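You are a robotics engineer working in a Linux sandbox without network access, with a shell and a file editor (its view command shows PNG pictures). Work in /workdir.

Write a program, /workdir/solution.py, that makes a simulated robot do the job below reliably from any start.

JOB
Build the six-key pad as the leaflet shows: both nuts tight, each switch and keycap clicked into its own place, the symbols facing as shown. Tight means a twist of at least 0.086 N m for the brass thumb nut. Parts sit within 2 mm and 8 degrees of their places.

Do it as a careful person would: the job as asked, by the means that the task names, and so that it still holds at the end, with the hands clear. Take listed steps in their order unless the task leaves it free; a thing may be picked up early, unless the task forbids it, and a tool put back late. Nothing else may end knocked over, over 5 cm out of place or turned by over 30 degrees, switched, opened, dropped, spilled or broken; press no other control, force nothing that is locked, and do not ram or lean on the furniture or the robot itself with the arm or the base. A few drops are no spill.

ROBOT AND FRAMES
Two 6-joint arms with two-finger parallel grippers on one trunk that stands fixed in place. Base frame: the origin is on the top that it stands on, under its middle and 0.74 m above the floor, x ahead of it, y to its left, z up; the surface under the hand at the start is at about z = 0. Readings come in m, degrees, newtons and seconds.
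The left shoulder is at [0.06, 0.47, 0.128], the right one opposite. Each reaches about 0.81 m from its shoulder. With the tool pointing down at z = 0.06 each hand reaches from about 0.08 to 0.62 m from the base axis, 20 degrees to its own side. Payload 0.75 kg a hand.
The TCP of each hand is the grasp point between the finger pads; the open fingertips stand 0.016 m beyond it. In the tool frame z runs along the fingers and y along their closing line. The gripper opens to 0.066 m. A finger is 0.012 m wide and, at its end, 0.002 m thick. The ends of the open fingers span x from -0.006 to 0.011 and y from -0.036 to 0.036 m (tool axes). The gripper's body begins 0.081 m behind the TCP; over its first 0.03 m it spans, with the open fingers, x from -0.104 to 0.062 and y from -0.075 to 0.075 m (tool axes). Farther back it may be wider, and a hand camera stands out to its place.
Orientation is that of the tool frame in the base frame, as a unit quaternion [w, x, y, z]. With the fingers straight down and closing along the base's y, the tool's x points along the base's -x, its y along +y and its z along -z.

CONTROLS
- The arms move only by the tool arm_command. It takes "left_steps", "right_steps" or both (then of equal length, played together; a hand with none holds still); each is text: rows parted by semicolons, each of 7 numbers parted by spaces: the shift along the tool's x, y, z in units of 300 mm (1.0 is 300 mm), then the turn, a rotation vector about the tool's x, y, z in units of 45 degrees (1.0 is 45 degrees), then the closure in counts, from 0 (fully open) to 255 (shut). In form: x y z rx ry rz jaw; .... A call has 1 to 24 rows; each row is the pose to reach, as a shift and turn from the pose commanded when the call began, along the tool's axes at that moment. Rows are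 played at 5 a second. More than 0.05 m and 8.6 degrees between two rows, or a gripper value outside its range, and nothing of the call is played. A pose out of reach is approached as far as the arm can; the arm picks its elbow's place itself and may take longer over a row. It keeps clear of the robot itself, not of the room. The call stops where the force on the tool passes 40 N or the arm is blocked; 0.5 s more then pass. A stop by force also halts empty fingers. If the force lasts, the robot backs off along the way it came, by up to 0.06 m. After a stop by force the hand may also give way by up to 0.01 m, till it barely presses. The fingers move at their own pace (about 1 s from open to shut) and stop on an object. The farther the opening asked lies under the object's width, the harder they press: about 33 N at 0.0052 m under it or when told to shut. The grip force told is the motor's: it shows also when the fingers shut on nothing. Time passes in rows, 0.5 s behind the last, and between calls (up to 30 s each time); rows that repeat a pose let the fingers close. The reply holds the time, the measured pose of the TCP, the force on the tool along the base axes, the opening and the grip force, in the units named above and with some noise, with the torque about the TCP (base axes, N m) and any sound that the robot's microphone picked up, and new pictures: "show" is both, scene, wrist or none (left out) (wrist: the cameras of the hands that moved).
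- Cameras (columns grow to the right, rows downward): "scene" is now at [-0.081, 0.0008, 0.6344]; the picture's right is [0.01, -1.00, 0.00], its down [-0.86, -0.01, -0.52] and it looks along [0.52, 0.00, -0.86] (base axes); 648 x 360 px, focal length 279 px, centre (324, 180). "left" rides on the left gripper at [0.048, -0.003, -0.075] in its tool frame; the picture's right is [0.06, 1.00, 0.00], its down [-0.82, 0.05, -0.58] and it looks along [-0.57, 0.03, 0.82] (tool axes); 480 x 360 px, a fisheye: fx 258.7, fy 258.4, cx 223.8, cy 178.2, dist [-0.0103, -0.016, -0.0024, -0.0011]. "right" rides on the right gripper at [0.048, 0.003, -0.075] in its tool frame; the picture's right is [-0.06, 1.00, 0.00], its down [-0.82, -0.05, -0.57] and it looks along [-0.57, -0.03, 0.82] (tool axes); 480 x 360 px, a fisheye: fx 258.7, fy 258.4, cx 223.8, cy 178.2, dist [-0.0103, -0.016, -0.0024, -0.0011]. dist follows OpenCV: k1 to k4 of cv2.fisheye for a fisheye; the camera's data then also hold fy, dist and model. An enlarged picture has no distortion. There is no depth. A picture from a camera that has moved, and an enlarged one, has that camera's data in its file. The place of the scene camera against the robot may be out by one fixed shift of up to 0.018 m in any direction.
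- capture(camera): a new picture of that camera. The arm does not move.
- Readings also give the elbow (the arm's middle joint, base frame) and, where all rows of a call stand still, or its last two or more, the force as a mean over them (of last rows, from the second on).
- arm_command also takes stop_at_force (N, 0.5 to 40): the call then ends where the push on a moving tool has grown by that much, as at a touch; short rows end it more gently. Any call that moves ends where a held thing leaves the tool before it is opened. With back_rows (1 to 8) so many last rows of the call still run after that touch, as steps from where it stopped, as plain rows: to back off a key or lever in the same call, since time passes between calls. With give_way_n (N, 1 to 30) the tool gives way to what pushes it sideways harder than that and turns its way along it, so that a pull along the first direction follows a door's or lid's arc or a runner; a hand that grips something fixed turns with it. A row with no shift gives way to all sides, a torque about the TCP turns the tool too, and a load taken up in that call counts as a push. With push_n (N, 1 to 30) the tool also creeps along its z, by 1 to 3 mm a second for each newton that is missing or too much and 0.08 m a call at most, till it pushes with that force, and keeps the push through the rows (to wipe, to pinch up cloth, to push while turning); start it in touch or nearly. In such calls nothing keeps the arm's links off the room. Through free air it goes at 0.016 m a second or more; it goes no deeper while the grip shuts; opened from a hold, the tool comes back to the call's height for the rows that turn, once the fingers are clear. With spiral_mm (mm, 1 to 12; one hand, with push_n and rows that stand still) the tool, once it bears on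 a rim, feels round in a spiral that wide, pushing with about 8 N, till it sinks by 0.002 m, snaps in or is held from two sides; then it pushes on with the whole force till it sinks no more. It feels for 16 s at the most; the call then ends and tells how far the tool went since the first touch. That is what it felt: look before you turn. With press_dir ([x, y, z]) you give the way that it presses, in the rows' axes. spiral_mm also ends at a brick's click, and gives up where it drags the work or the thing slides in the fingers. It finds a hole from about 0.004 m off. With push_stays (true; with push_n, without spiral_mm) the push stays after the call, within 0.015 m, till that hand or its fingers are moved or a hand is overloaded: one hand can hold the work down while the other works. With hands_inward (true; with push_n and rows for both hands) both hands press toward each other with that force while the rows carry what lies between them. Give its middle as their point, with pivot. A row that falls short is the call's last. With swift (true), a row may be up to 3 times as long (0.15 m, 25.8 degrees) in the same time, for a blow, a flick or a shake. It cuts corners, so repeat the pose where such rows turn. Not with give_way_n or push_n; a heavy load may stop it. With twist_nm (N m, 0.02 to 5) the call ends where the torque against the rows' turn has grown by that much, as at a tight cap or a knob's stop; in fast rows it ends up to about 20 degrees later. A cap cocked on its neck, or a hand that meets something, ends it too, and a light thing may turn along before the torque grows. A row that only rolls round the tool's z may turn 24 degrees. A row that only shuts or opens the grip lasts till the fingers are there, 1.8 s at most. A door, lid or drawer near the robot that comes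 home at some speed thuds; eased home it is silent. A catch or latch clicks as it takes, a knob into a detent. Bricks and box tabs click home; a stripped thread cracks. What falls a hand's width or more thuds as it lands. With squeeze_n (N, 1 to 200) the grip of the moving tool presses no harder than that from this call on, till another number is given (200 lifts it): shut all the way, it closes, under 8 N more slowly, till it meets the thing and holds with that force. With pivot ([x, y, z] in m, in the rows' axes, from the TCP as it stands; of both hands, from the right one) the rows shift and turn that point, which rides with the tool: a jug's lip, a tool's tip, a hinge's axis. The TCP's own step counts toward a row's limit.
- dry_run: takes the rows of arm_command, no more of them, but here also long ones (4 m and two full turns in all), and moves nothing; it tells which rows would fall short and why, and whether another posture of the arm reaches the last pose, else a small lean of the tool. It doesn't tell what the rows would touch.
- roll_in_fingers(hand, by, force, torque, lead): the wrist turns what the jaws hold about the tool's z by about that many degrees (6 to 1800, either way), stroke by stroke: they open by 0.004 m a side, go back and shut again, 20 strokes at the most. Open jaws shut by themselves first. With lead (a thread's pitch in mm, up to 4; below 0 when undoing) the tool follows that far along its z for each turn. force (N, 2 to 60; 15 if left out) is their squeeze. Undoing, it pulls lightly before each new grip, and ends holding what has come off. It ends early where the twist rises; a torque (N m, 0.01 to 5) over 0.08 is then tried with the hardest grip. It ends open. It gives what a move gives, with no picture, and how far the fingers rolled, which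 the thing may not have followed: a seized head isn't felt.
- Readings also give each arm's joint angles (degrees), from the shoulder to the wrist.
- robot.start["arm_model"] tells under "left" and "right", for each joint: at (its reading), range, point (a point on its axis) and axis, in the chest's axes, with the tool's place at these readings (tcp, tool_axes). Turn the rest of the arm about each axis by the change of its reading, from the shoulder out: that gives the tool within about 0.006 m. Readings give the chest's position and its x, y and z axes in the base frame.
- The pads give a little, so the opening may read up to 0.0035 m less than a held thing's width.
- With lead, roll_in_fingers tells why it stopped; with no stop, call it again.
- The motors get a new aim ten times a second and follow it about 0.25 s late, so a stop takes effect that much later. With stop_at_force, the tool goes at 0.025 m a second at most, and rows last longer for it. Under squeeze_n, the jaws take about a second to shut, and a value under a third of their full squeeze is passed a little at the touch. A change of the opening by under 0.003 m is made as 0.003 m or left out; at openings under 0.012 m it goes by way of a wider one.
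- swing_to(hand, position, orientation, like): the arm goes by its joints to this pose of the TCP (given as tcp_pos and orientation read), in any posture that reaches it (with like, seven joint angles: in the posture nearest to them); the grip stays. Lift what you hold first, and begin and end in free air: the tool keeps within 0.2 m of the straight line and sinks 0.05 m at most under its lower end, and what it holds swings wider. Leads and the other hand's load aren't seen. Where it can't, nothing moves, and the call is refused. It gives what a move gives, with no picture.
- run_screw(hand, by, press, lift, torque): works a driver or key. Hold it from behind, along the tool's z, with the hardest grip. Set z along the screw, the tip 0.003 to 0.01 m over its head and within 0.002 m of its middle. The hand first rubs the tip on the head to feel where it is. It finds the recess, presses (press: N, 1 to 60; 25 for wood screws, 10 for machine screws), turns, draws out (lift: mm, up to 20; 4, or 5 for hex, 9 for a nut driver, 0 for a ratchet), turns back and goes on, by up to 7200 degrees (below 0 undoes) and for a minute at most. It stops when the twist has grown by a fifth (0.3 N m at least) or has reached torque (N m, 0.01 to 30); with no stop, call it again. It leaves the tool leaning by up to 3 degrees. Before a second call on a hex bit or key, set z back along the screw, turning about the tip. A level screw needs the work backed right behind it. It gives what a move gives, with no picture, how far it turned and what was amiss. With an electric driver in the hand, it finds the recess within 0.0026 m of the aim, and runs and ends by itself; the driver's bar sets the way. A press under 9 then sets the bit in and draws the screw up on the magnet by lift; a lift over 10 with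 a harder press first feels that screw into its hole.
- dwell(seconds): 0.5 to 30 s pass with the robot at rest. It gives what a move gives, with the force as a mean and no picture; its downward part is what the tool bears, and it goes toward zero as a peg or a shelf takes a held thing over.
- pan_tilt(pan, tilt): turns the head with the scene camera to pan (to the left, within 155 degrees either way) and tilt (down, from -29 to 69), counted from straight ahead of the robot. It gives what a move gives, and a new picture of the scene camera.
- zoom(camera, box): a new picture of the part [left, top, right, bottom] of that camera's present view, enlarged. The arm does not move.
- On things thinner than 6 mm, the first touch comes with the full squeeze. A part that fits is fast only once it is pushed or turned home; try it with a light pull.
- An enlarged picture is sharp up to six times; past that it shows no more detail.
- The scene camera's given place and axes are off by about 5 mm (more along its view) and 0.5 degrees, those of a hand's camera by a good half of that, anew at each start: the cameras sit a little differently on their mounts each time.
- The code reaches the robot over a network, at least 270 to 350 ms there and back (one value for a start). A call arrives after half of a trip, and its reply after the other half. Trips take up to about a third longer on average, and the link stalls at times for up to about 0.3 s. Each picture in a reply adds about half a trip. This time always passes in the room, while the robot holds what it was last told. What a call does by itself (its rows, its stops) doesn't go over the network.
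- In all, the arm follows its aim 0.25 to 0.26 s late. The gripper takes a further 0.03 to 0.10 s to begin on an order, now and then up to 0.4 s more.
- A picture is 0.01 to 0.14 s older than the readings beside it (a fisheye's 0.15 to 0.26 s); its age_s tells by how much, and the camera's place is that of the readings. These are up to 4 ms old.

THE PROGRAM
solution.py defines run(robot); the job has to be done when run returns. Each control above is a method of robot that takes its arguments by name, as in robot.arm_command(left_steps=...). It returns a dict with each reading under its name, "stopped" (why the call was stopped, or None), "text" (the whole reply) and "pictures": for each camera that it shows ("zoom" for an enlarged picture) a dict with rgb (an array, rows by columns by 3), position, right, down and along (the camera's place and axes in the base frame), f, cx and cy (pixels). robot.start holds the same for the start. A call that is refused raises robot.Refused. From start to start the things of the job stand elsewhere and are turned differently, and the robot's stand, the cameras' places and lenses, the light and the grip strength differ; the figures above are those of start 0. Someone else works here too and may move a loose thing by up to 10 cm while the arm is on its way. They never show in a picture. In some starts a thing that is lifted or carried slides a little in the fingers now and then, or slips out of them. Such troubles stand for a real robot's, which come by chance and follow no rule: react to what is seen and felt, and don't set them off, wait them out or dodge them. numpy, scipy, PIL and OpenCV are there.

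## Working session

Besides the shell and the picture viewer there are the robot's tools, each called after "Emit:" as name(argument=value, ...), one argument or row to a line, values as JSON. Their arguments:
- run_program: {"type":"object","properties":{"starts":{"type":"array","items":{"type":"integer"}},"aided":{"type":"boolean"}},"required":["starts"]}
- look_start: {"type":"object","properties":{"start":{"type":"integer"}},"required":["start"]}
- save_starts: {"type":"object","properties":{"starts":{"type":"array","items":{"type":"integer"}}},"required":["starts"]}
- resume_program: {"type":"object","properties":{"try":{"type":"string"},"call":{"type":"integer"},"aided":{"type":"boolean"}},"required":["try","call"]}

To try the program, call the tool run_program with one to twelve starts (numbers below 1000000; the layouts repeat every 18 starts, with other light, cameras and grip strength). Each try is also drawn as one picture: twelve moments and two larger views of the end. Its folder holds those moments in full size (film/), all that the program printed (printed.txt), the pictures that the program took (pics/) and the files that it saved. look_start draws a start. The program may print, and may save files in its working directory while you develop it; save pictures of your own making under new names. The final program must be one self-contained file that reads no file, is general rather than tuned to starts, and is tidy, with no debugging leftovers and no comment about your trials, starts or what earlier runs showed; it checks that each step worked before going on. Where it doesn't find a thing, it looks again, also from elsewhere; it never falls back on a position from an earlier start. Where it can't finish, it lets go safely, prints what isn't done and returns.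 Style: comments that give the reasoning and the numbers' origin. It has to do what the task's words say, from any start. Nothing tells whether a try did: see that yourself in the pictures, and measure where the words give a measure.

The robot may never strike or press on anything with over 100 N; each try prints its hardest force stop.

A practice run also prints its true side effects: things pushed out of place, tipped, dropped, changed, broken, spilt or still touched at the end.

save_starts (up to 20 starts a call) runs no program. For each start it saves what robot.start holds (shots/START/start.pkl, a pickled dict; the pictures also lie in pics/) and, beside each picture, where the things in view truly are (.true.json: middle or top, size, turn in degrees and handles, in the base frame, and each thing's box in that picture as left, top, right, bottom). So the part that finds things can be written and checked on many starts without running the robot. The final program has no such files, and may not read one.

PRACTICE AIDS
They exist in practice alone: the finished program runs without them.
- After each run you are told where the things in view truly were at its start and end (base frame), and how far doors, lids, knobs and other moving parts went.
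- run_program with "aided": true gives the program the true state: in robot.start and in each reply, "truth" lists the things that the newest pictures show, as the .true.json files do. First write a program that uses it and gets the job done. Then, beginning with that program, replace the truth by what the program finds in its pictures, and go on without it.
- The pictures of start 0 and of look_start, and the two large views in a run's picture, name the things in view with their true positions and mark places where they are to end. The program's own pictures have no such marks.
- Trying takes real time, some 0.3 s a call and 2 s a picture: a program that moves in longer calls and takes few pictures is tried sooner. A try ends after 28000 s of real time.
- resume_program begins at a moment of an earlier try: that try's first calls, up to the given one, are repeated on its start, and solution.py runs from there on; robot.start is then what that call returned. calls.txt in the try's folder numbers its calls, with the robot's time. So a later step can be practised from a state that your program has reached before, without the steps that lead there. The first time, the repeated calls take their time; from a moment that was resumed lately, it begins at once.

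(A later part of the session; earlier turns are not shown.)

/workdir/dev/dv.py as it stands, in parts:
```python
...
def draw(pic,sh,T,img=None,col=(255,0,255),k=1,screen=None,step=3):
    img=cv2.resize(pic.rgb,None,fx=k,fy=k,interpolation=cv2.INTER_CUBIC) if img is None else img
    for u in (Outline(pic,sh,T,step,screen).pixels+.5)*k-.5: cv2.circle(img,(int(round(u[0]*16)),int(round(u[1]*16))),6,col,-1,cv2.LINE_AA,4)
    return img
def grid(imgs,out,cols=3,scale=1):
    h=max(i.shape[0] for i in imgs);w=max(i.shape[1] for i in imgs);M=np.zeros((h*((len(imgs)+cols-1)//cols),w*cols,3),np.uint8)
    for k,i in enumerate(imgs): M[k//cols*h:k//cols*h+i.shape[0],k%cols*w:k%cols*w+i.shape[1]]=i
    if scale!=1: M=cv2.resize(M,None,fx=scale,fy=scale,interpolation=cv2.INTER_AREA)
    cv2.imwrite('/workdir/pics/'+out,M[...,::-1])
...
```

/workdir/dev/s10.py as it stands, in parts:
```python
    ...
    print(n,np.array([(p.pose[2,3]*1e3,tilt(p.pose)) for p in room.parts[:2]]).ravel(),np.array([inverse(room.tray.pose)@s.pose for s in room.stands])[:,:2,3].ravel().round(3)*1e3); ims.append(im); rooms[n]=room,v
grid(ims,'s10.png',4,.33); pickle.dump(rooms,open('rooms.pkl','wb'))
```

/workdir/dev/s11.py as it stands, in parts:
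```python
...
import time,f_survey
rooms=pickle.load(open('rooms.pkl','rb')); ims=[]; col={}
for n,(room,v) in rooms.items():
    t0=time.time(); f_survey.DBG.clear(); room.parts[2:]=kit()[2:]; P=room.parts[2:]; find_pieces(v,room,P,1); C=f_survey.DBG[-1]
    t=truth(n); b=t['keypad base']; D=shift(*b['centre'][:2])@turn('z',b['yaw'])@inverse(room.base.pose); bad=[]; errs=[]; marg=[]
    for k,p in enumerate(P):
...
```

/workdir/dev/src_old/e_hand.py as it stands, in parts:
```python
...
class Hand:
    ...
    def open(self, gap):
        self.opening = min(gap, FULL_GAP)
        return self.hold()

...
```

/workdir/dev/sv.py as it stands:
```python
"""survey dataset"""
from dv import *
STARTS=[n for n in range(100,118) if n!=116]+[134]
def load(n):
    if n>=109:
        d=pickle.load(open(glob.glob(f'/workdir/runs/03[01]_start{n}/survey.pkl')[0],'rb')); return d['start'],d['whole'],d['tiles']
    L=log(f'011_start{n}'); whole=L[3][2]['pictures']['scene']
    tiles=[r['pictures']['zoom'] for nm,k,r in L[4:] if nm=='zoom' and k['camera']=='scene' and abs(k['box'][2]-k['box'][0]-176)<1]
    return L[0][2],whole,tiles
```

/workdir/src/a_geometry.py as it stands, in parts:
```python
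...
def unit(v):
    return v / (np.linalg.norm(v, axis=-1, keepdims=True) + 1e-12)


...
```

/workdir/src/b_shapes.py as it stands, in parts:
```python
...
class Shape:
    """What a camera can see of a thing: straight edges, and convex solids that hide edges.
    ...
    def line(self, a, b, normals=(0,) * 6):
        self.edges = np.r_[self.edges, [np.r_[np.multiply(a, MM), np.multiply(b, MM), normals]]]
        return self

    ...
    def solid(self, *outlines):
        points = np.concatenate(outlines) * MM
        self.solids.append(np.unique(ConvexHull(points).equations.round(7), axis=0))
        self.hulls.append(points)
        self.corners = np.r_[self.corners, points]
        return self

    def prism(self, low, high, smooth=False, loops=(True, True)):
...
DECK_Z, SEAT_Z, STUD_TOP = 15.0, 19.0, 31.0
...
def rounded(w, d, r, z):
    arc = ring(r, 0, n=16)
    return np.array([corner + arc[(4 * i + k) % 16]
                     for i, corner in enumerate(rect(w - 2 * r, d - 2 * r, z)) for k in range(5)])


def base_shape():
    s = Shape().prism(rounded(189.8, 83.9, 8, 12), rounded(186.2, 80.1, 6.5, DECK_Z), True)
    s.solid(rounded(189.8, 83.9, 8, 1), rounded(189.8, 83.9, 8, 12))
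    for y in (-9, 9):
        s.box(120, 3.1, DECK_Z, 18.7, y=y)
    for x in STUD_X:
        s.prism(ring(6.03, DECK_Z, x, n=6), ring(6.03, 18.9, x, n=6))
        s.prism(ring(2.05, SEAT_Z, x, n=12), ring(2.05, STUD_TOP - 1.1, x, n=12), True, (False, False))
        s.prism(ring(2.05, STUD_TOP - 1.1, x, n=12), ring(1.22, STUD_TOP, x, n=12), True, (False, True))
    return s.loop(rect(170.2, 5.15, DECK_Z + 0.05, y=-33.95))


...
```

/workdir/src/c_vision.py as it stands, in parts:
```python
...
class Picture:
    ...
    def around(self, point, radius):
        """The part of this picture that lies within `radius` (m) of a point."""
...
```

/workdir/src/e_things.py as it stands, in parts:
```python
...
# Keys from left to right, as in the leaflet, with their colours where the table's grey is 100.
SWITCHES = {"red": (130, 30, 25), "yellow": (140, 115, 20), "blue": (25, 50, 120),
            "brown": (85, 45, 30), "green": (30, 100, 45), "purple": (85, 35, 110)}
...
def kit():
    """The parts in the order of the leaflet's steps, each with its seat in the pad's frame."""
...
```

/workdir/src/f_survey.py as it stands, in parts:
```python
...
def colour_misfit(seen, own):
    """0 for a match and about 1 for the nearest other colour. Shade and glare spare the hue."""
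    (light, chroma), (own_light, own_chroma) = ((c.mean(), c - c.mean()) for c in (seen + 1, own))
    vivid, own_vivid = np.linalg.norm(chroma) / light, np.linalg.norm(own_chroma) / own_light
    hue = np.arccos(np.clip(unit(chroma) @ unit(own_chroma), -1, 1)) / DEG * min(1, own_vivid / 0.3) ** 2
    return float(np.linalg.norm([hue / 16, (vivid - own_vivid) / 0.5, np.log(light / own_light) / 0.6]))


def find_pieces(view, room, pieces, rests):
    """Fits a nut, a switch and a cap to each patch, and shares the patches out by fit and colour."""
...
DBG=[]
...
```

View /workdir/pics/s12.png

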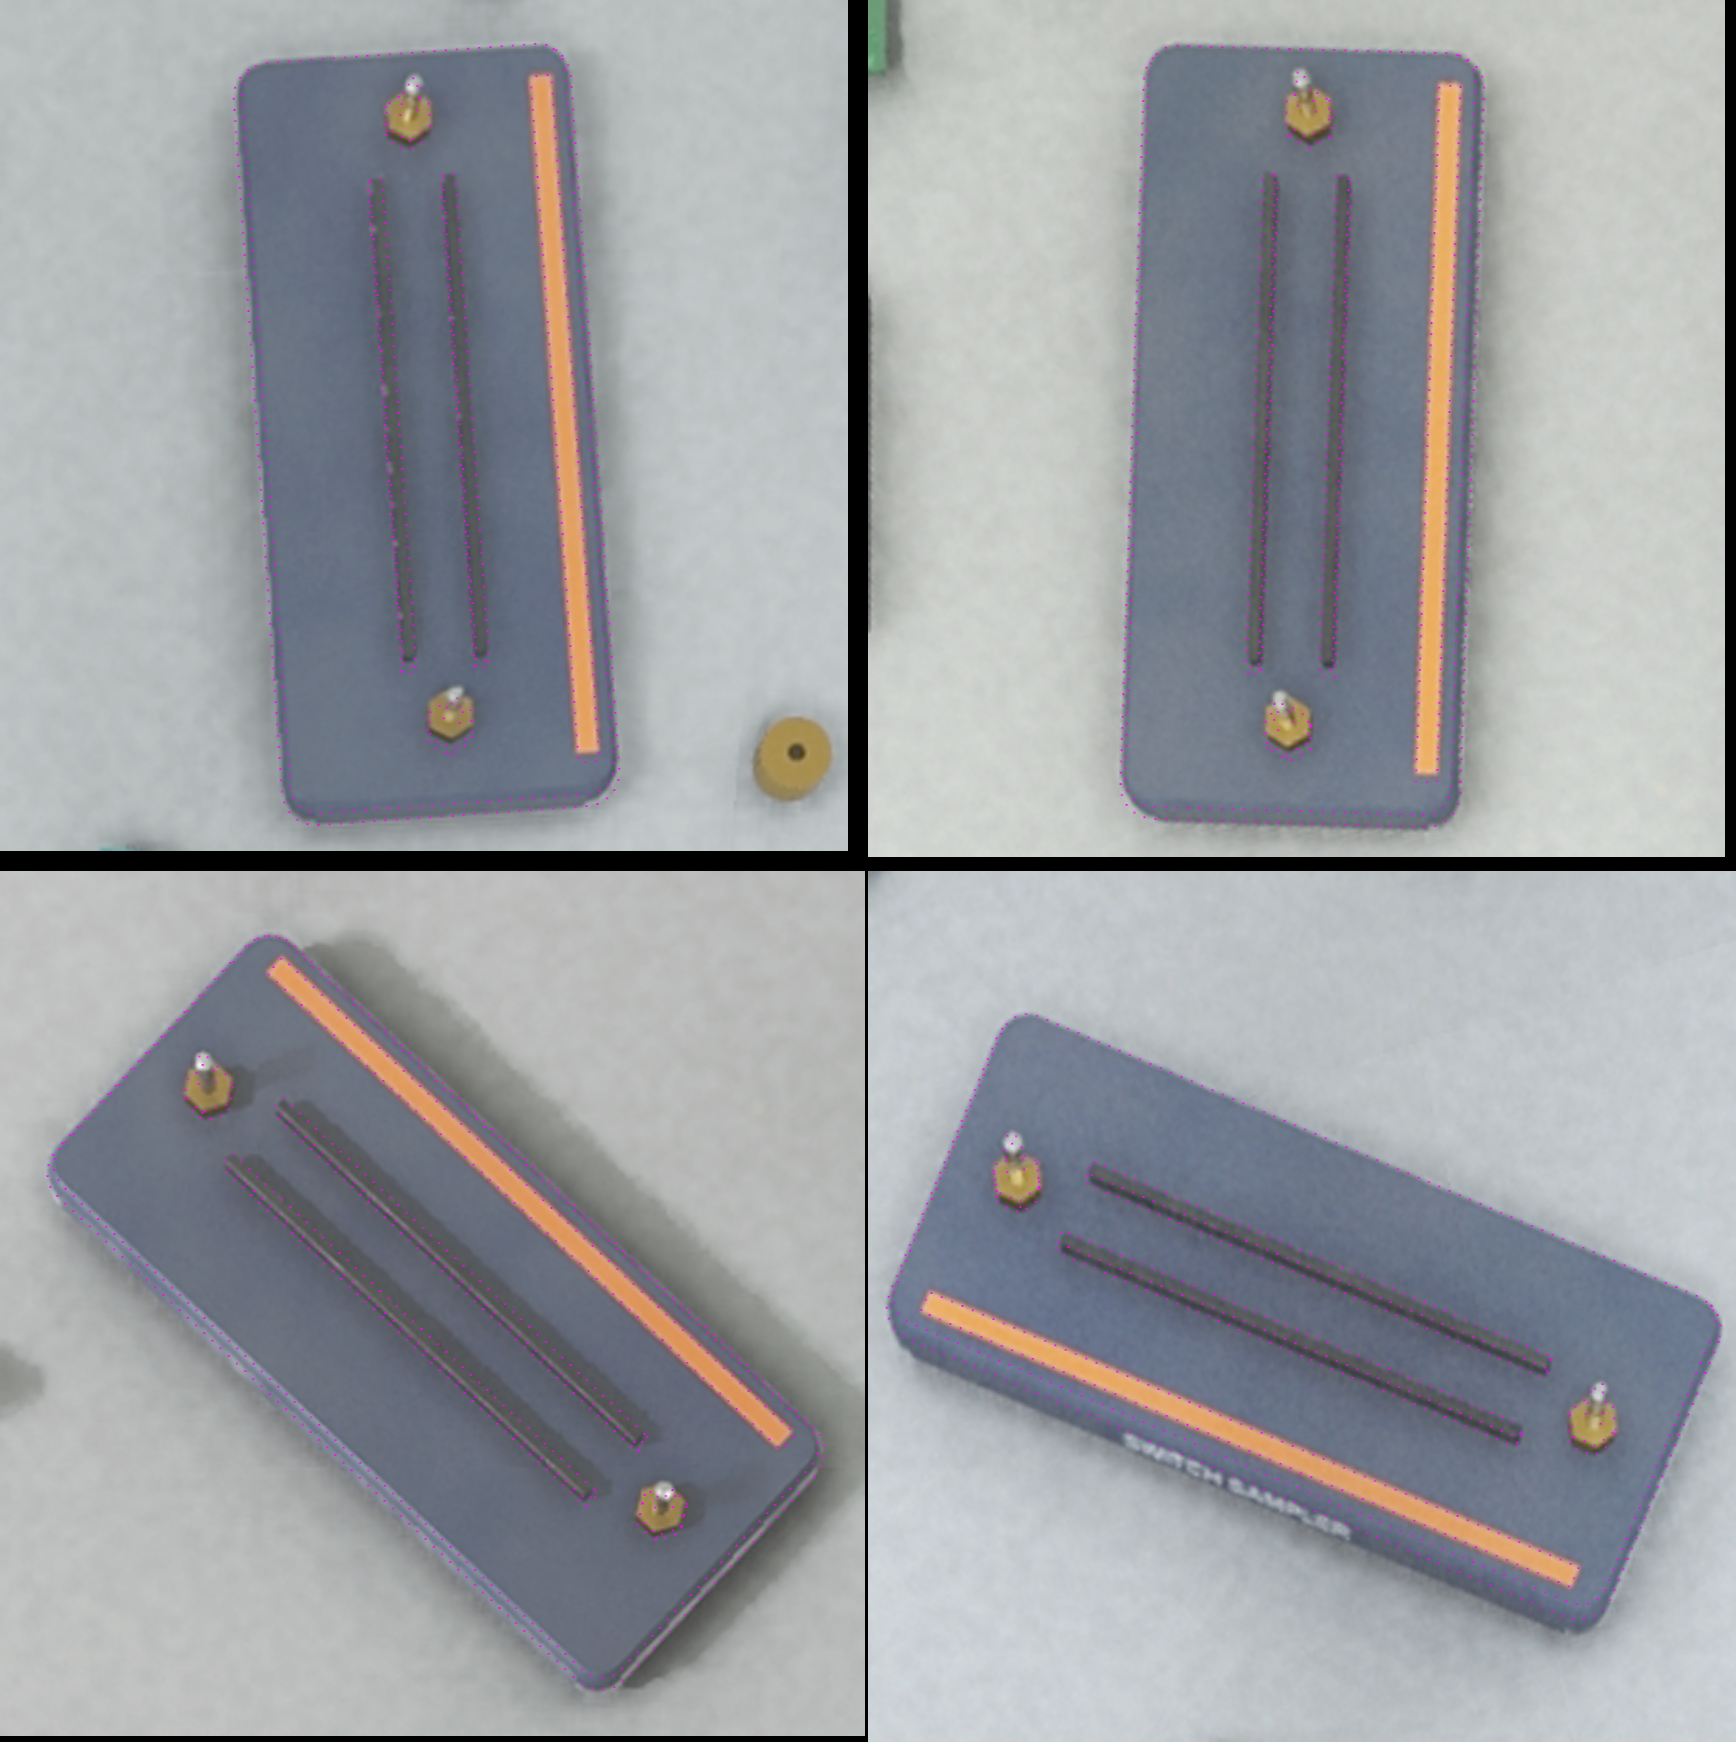

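```bash
cd /workdir; python3 - <<'E'
p='/workdir/src/b_shapes.py'; s=open(p).read()
s=s.replace('''    s = Shape().prism(rounded(189.8, 83.9, 8, 12), rounded(186.2, 80.1, 6.5, DECK_Z), True)
    s.solid(rounded(189.8, 83.9, 8, 1), rounded(189.8, 83.9, 8, 12))
''','''    foot, rim, deck = rounded(189.8, 83.9, 8, 1), rounded(189.8, 83.9, 8, 12), rounded(186.2, 80.1, 6.5, DECK_Z)
    s = Shape().solid(foot, rim, deck)
    # The chamfer's edges count only against the table: the near ones are faint and mislead.
    for i in range(len(rim)):
        wall, chamfer = (unit(np.cross(rim[i] - rim[i - 1], up)) for up in ((0, 0, 1), deck[i] - rim[i]))
        s.line(rim[i - 1], rim[i], np.r_[wall, chamfer]).line(deck[i - 1], deck[i], np.r_[chamfer, 0, 0, 1])
''')
open(p,'w').write(s)
p='/workdir/src/e_things.py'; s=open(p).read()
a=s.index('SWITCHES = '); b=s.index('def kit')
s=s[:a]+'''SWITCHES = {"red": (104, 33, 31), "yellow": (114, 94, 28), "blue": (32, 51, 94),
            "brown": (67, 41, 31), "green": (31, 79, 47), "purple": (69, 40, 87)}
CAPS = {"white": (147, 141, 136), "teal": (27, 88, 86), "grey": (75, 76, 77),
        "orange": (137, 73, 30), "black": (27, 28, 27), "pink": (146, 98, 114)}
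BRASS = (87, 61, 21)


'''+s[b:]
open(p,'w').write(s)
p='/workdir/src/f_survey.py'; s=open(p).read()
s=s.replace("[hue / 16, (vivid - own_vivid) / 0.5, np.log(light / own_light) / 0.6]","[hue / 12, (vivid - own_vivid) / 0.35, np.log(light / own_light) / 0.25]")
s=s.replace("0 for a match and about 1 for the nearest other colour.","Under 1 for a match, over 1.5 for the nearest other colour.")
open(p,'w').write(s)
E
cat >> dev/s11.py <<'E'
for k in SH: print(k,np.percentile(SH[k],[0,10,50,90,100]))
E
sed -i 's/^rooms=pickle/SH={}\nrooms=pickle/; s/^    t=truth(n); b=/    for i,(pt,tr) in enumerate(f_survey.DBG[:-1]):\n        own=[type(p) for p in P if p.pose is not None and p.i==i]\n        for k,(f,c) in tr.items(): SH.setdefault((k.__name__,"true" if own==[k] else "other" if own else "none"),[]).append(f.share)\n    t=truth(n); b=/' dev/s11.py
cd dev; python3 s10.py >/dev/null;  python3 s11.py | grep -v '\] \['
```

```text
100 24 cost 1.87 margin 0.48 white keycap err 1.2 2.3 2.7 []
101 24 cost 3.62 margin -0.87 right thumb nut err 0.9 4.4 2.8 []
102 24 cost 1.66 margin 0.64 white keycap err 0.9 2.2 2.4 []
103 24 cost 1.57 margin 0.49 white keycap err 2.1 2.8 2.4 []
104 24 cost 2.13 margin 0.42 white keycap err 2.8 4.2 2.4 []
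105 24 cost 1.83 margin 0.81 grey keycap err 1.2 2.2 2.7 []
106 24 cost 2.11 margin 0.96 white keycap err 0.7 1.8 2.5 []
107 24 cost 2.14 margin 0.43 white keycap err 0.8 1.9 2.5 []
108 24 cost 2.83 margin 0.74 white keycap err 1.4 2.4 2.4 []
109 24 cost 1.89 margin 0.59 white keycap err 0.8 1.2 2.6 []
110 24 cost 2.14 margin 0.87 white keycap err 1.9 3.1 2.6 []
111 24 cost 1.8 margin 0.55 white keycap err 1.1 3.3 2.7 []
112 24 cost 1.75 margin 0.88 white keycap err 1.1 2.4 2.5 []
113 24 cost 2.43 margin 0.26 red switch err 1.4 2.5 2.8 []
114 24 cost 2.41 margin 0.27 white keycap err 2.0 3.7 2.6 []
115 24 cost 1.97 margin 0.44 white keycap err 0.8 2.2 2.5 []
117 24 cost 2.25 margin 0.69 white keycap err 0.7 1.9 2.6 []
134 24 cost 1.89 margin 0.34 white keycap err 0.9 2.1 2.5 []
('Nut', 'other') [0.29 0.37 0.48 0.57 0.7 ]
('Switch', 'other') [0.33 0.37 0.47 0.57 0.66]
('Cap', 'true') [0.68 0.83 0.93 0.97 1.  ]
('Switch', 'true') [0.61 0.68 0.74 0.81 0.88]
('Cap', 'other') [0.37 0.44 0.49 0.56 0.63]
('Nut', 'true') [0.54 0.84 0.93 0.97 0.98]
('Nut', 'none') [0.   0.22 0.34 0.58 0.79]
('Switch', 'none') [0.   0.26 0.38 0.54 0.63]
('Cap', 'none') [0.11 0.27 0.41 0.56 0.81]
```

```bash
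cd /workdir; cat > dev/s13.py <<'E'
from sv import *
from f_survey import *
import f_survey
rooms=pickle.load(open('rooms.pkl','rb')); ims=[]
for n in (101,114,134,104,113,108):
    room,v=rooms[n]; f_survey.DBG.clear(); room.parts[2:]=kit()[2:]; P=room.parts[2:]; find_pieces(v,room,P,1); C=f_survey.DBG[-1]
    def im(i,p):
        pt,tr=f_survey.DBG[i]; f,c=tr[type(p)]; q=v.around(pt,.022); x=draw(q,p.blank,f.pose,k=4,step=1.5); cv2.putText(x,f'{n} {p.name[:12]} {f.share:.2f} {C[i,P.index(p)]:.1f}',(2,14),0,.45,(255,0,0),1); cv2.putText(x,str(c.round()),(2,30),0,.45,(255,0,0),1); return x
    p=max(P,key=lambda p:p.cost); ims.append(im(p.i,p))
    for p in (P[8],P[10]):
        k=P.index(p); c=C[:,k].copy(); c[p.i]=9; ims+= [im(p.i,p),im(c.argmin(),p)]
grid(ims,'s13.png',5)
E
cd dev; python3 s13.py
```

```text
(no output)
```

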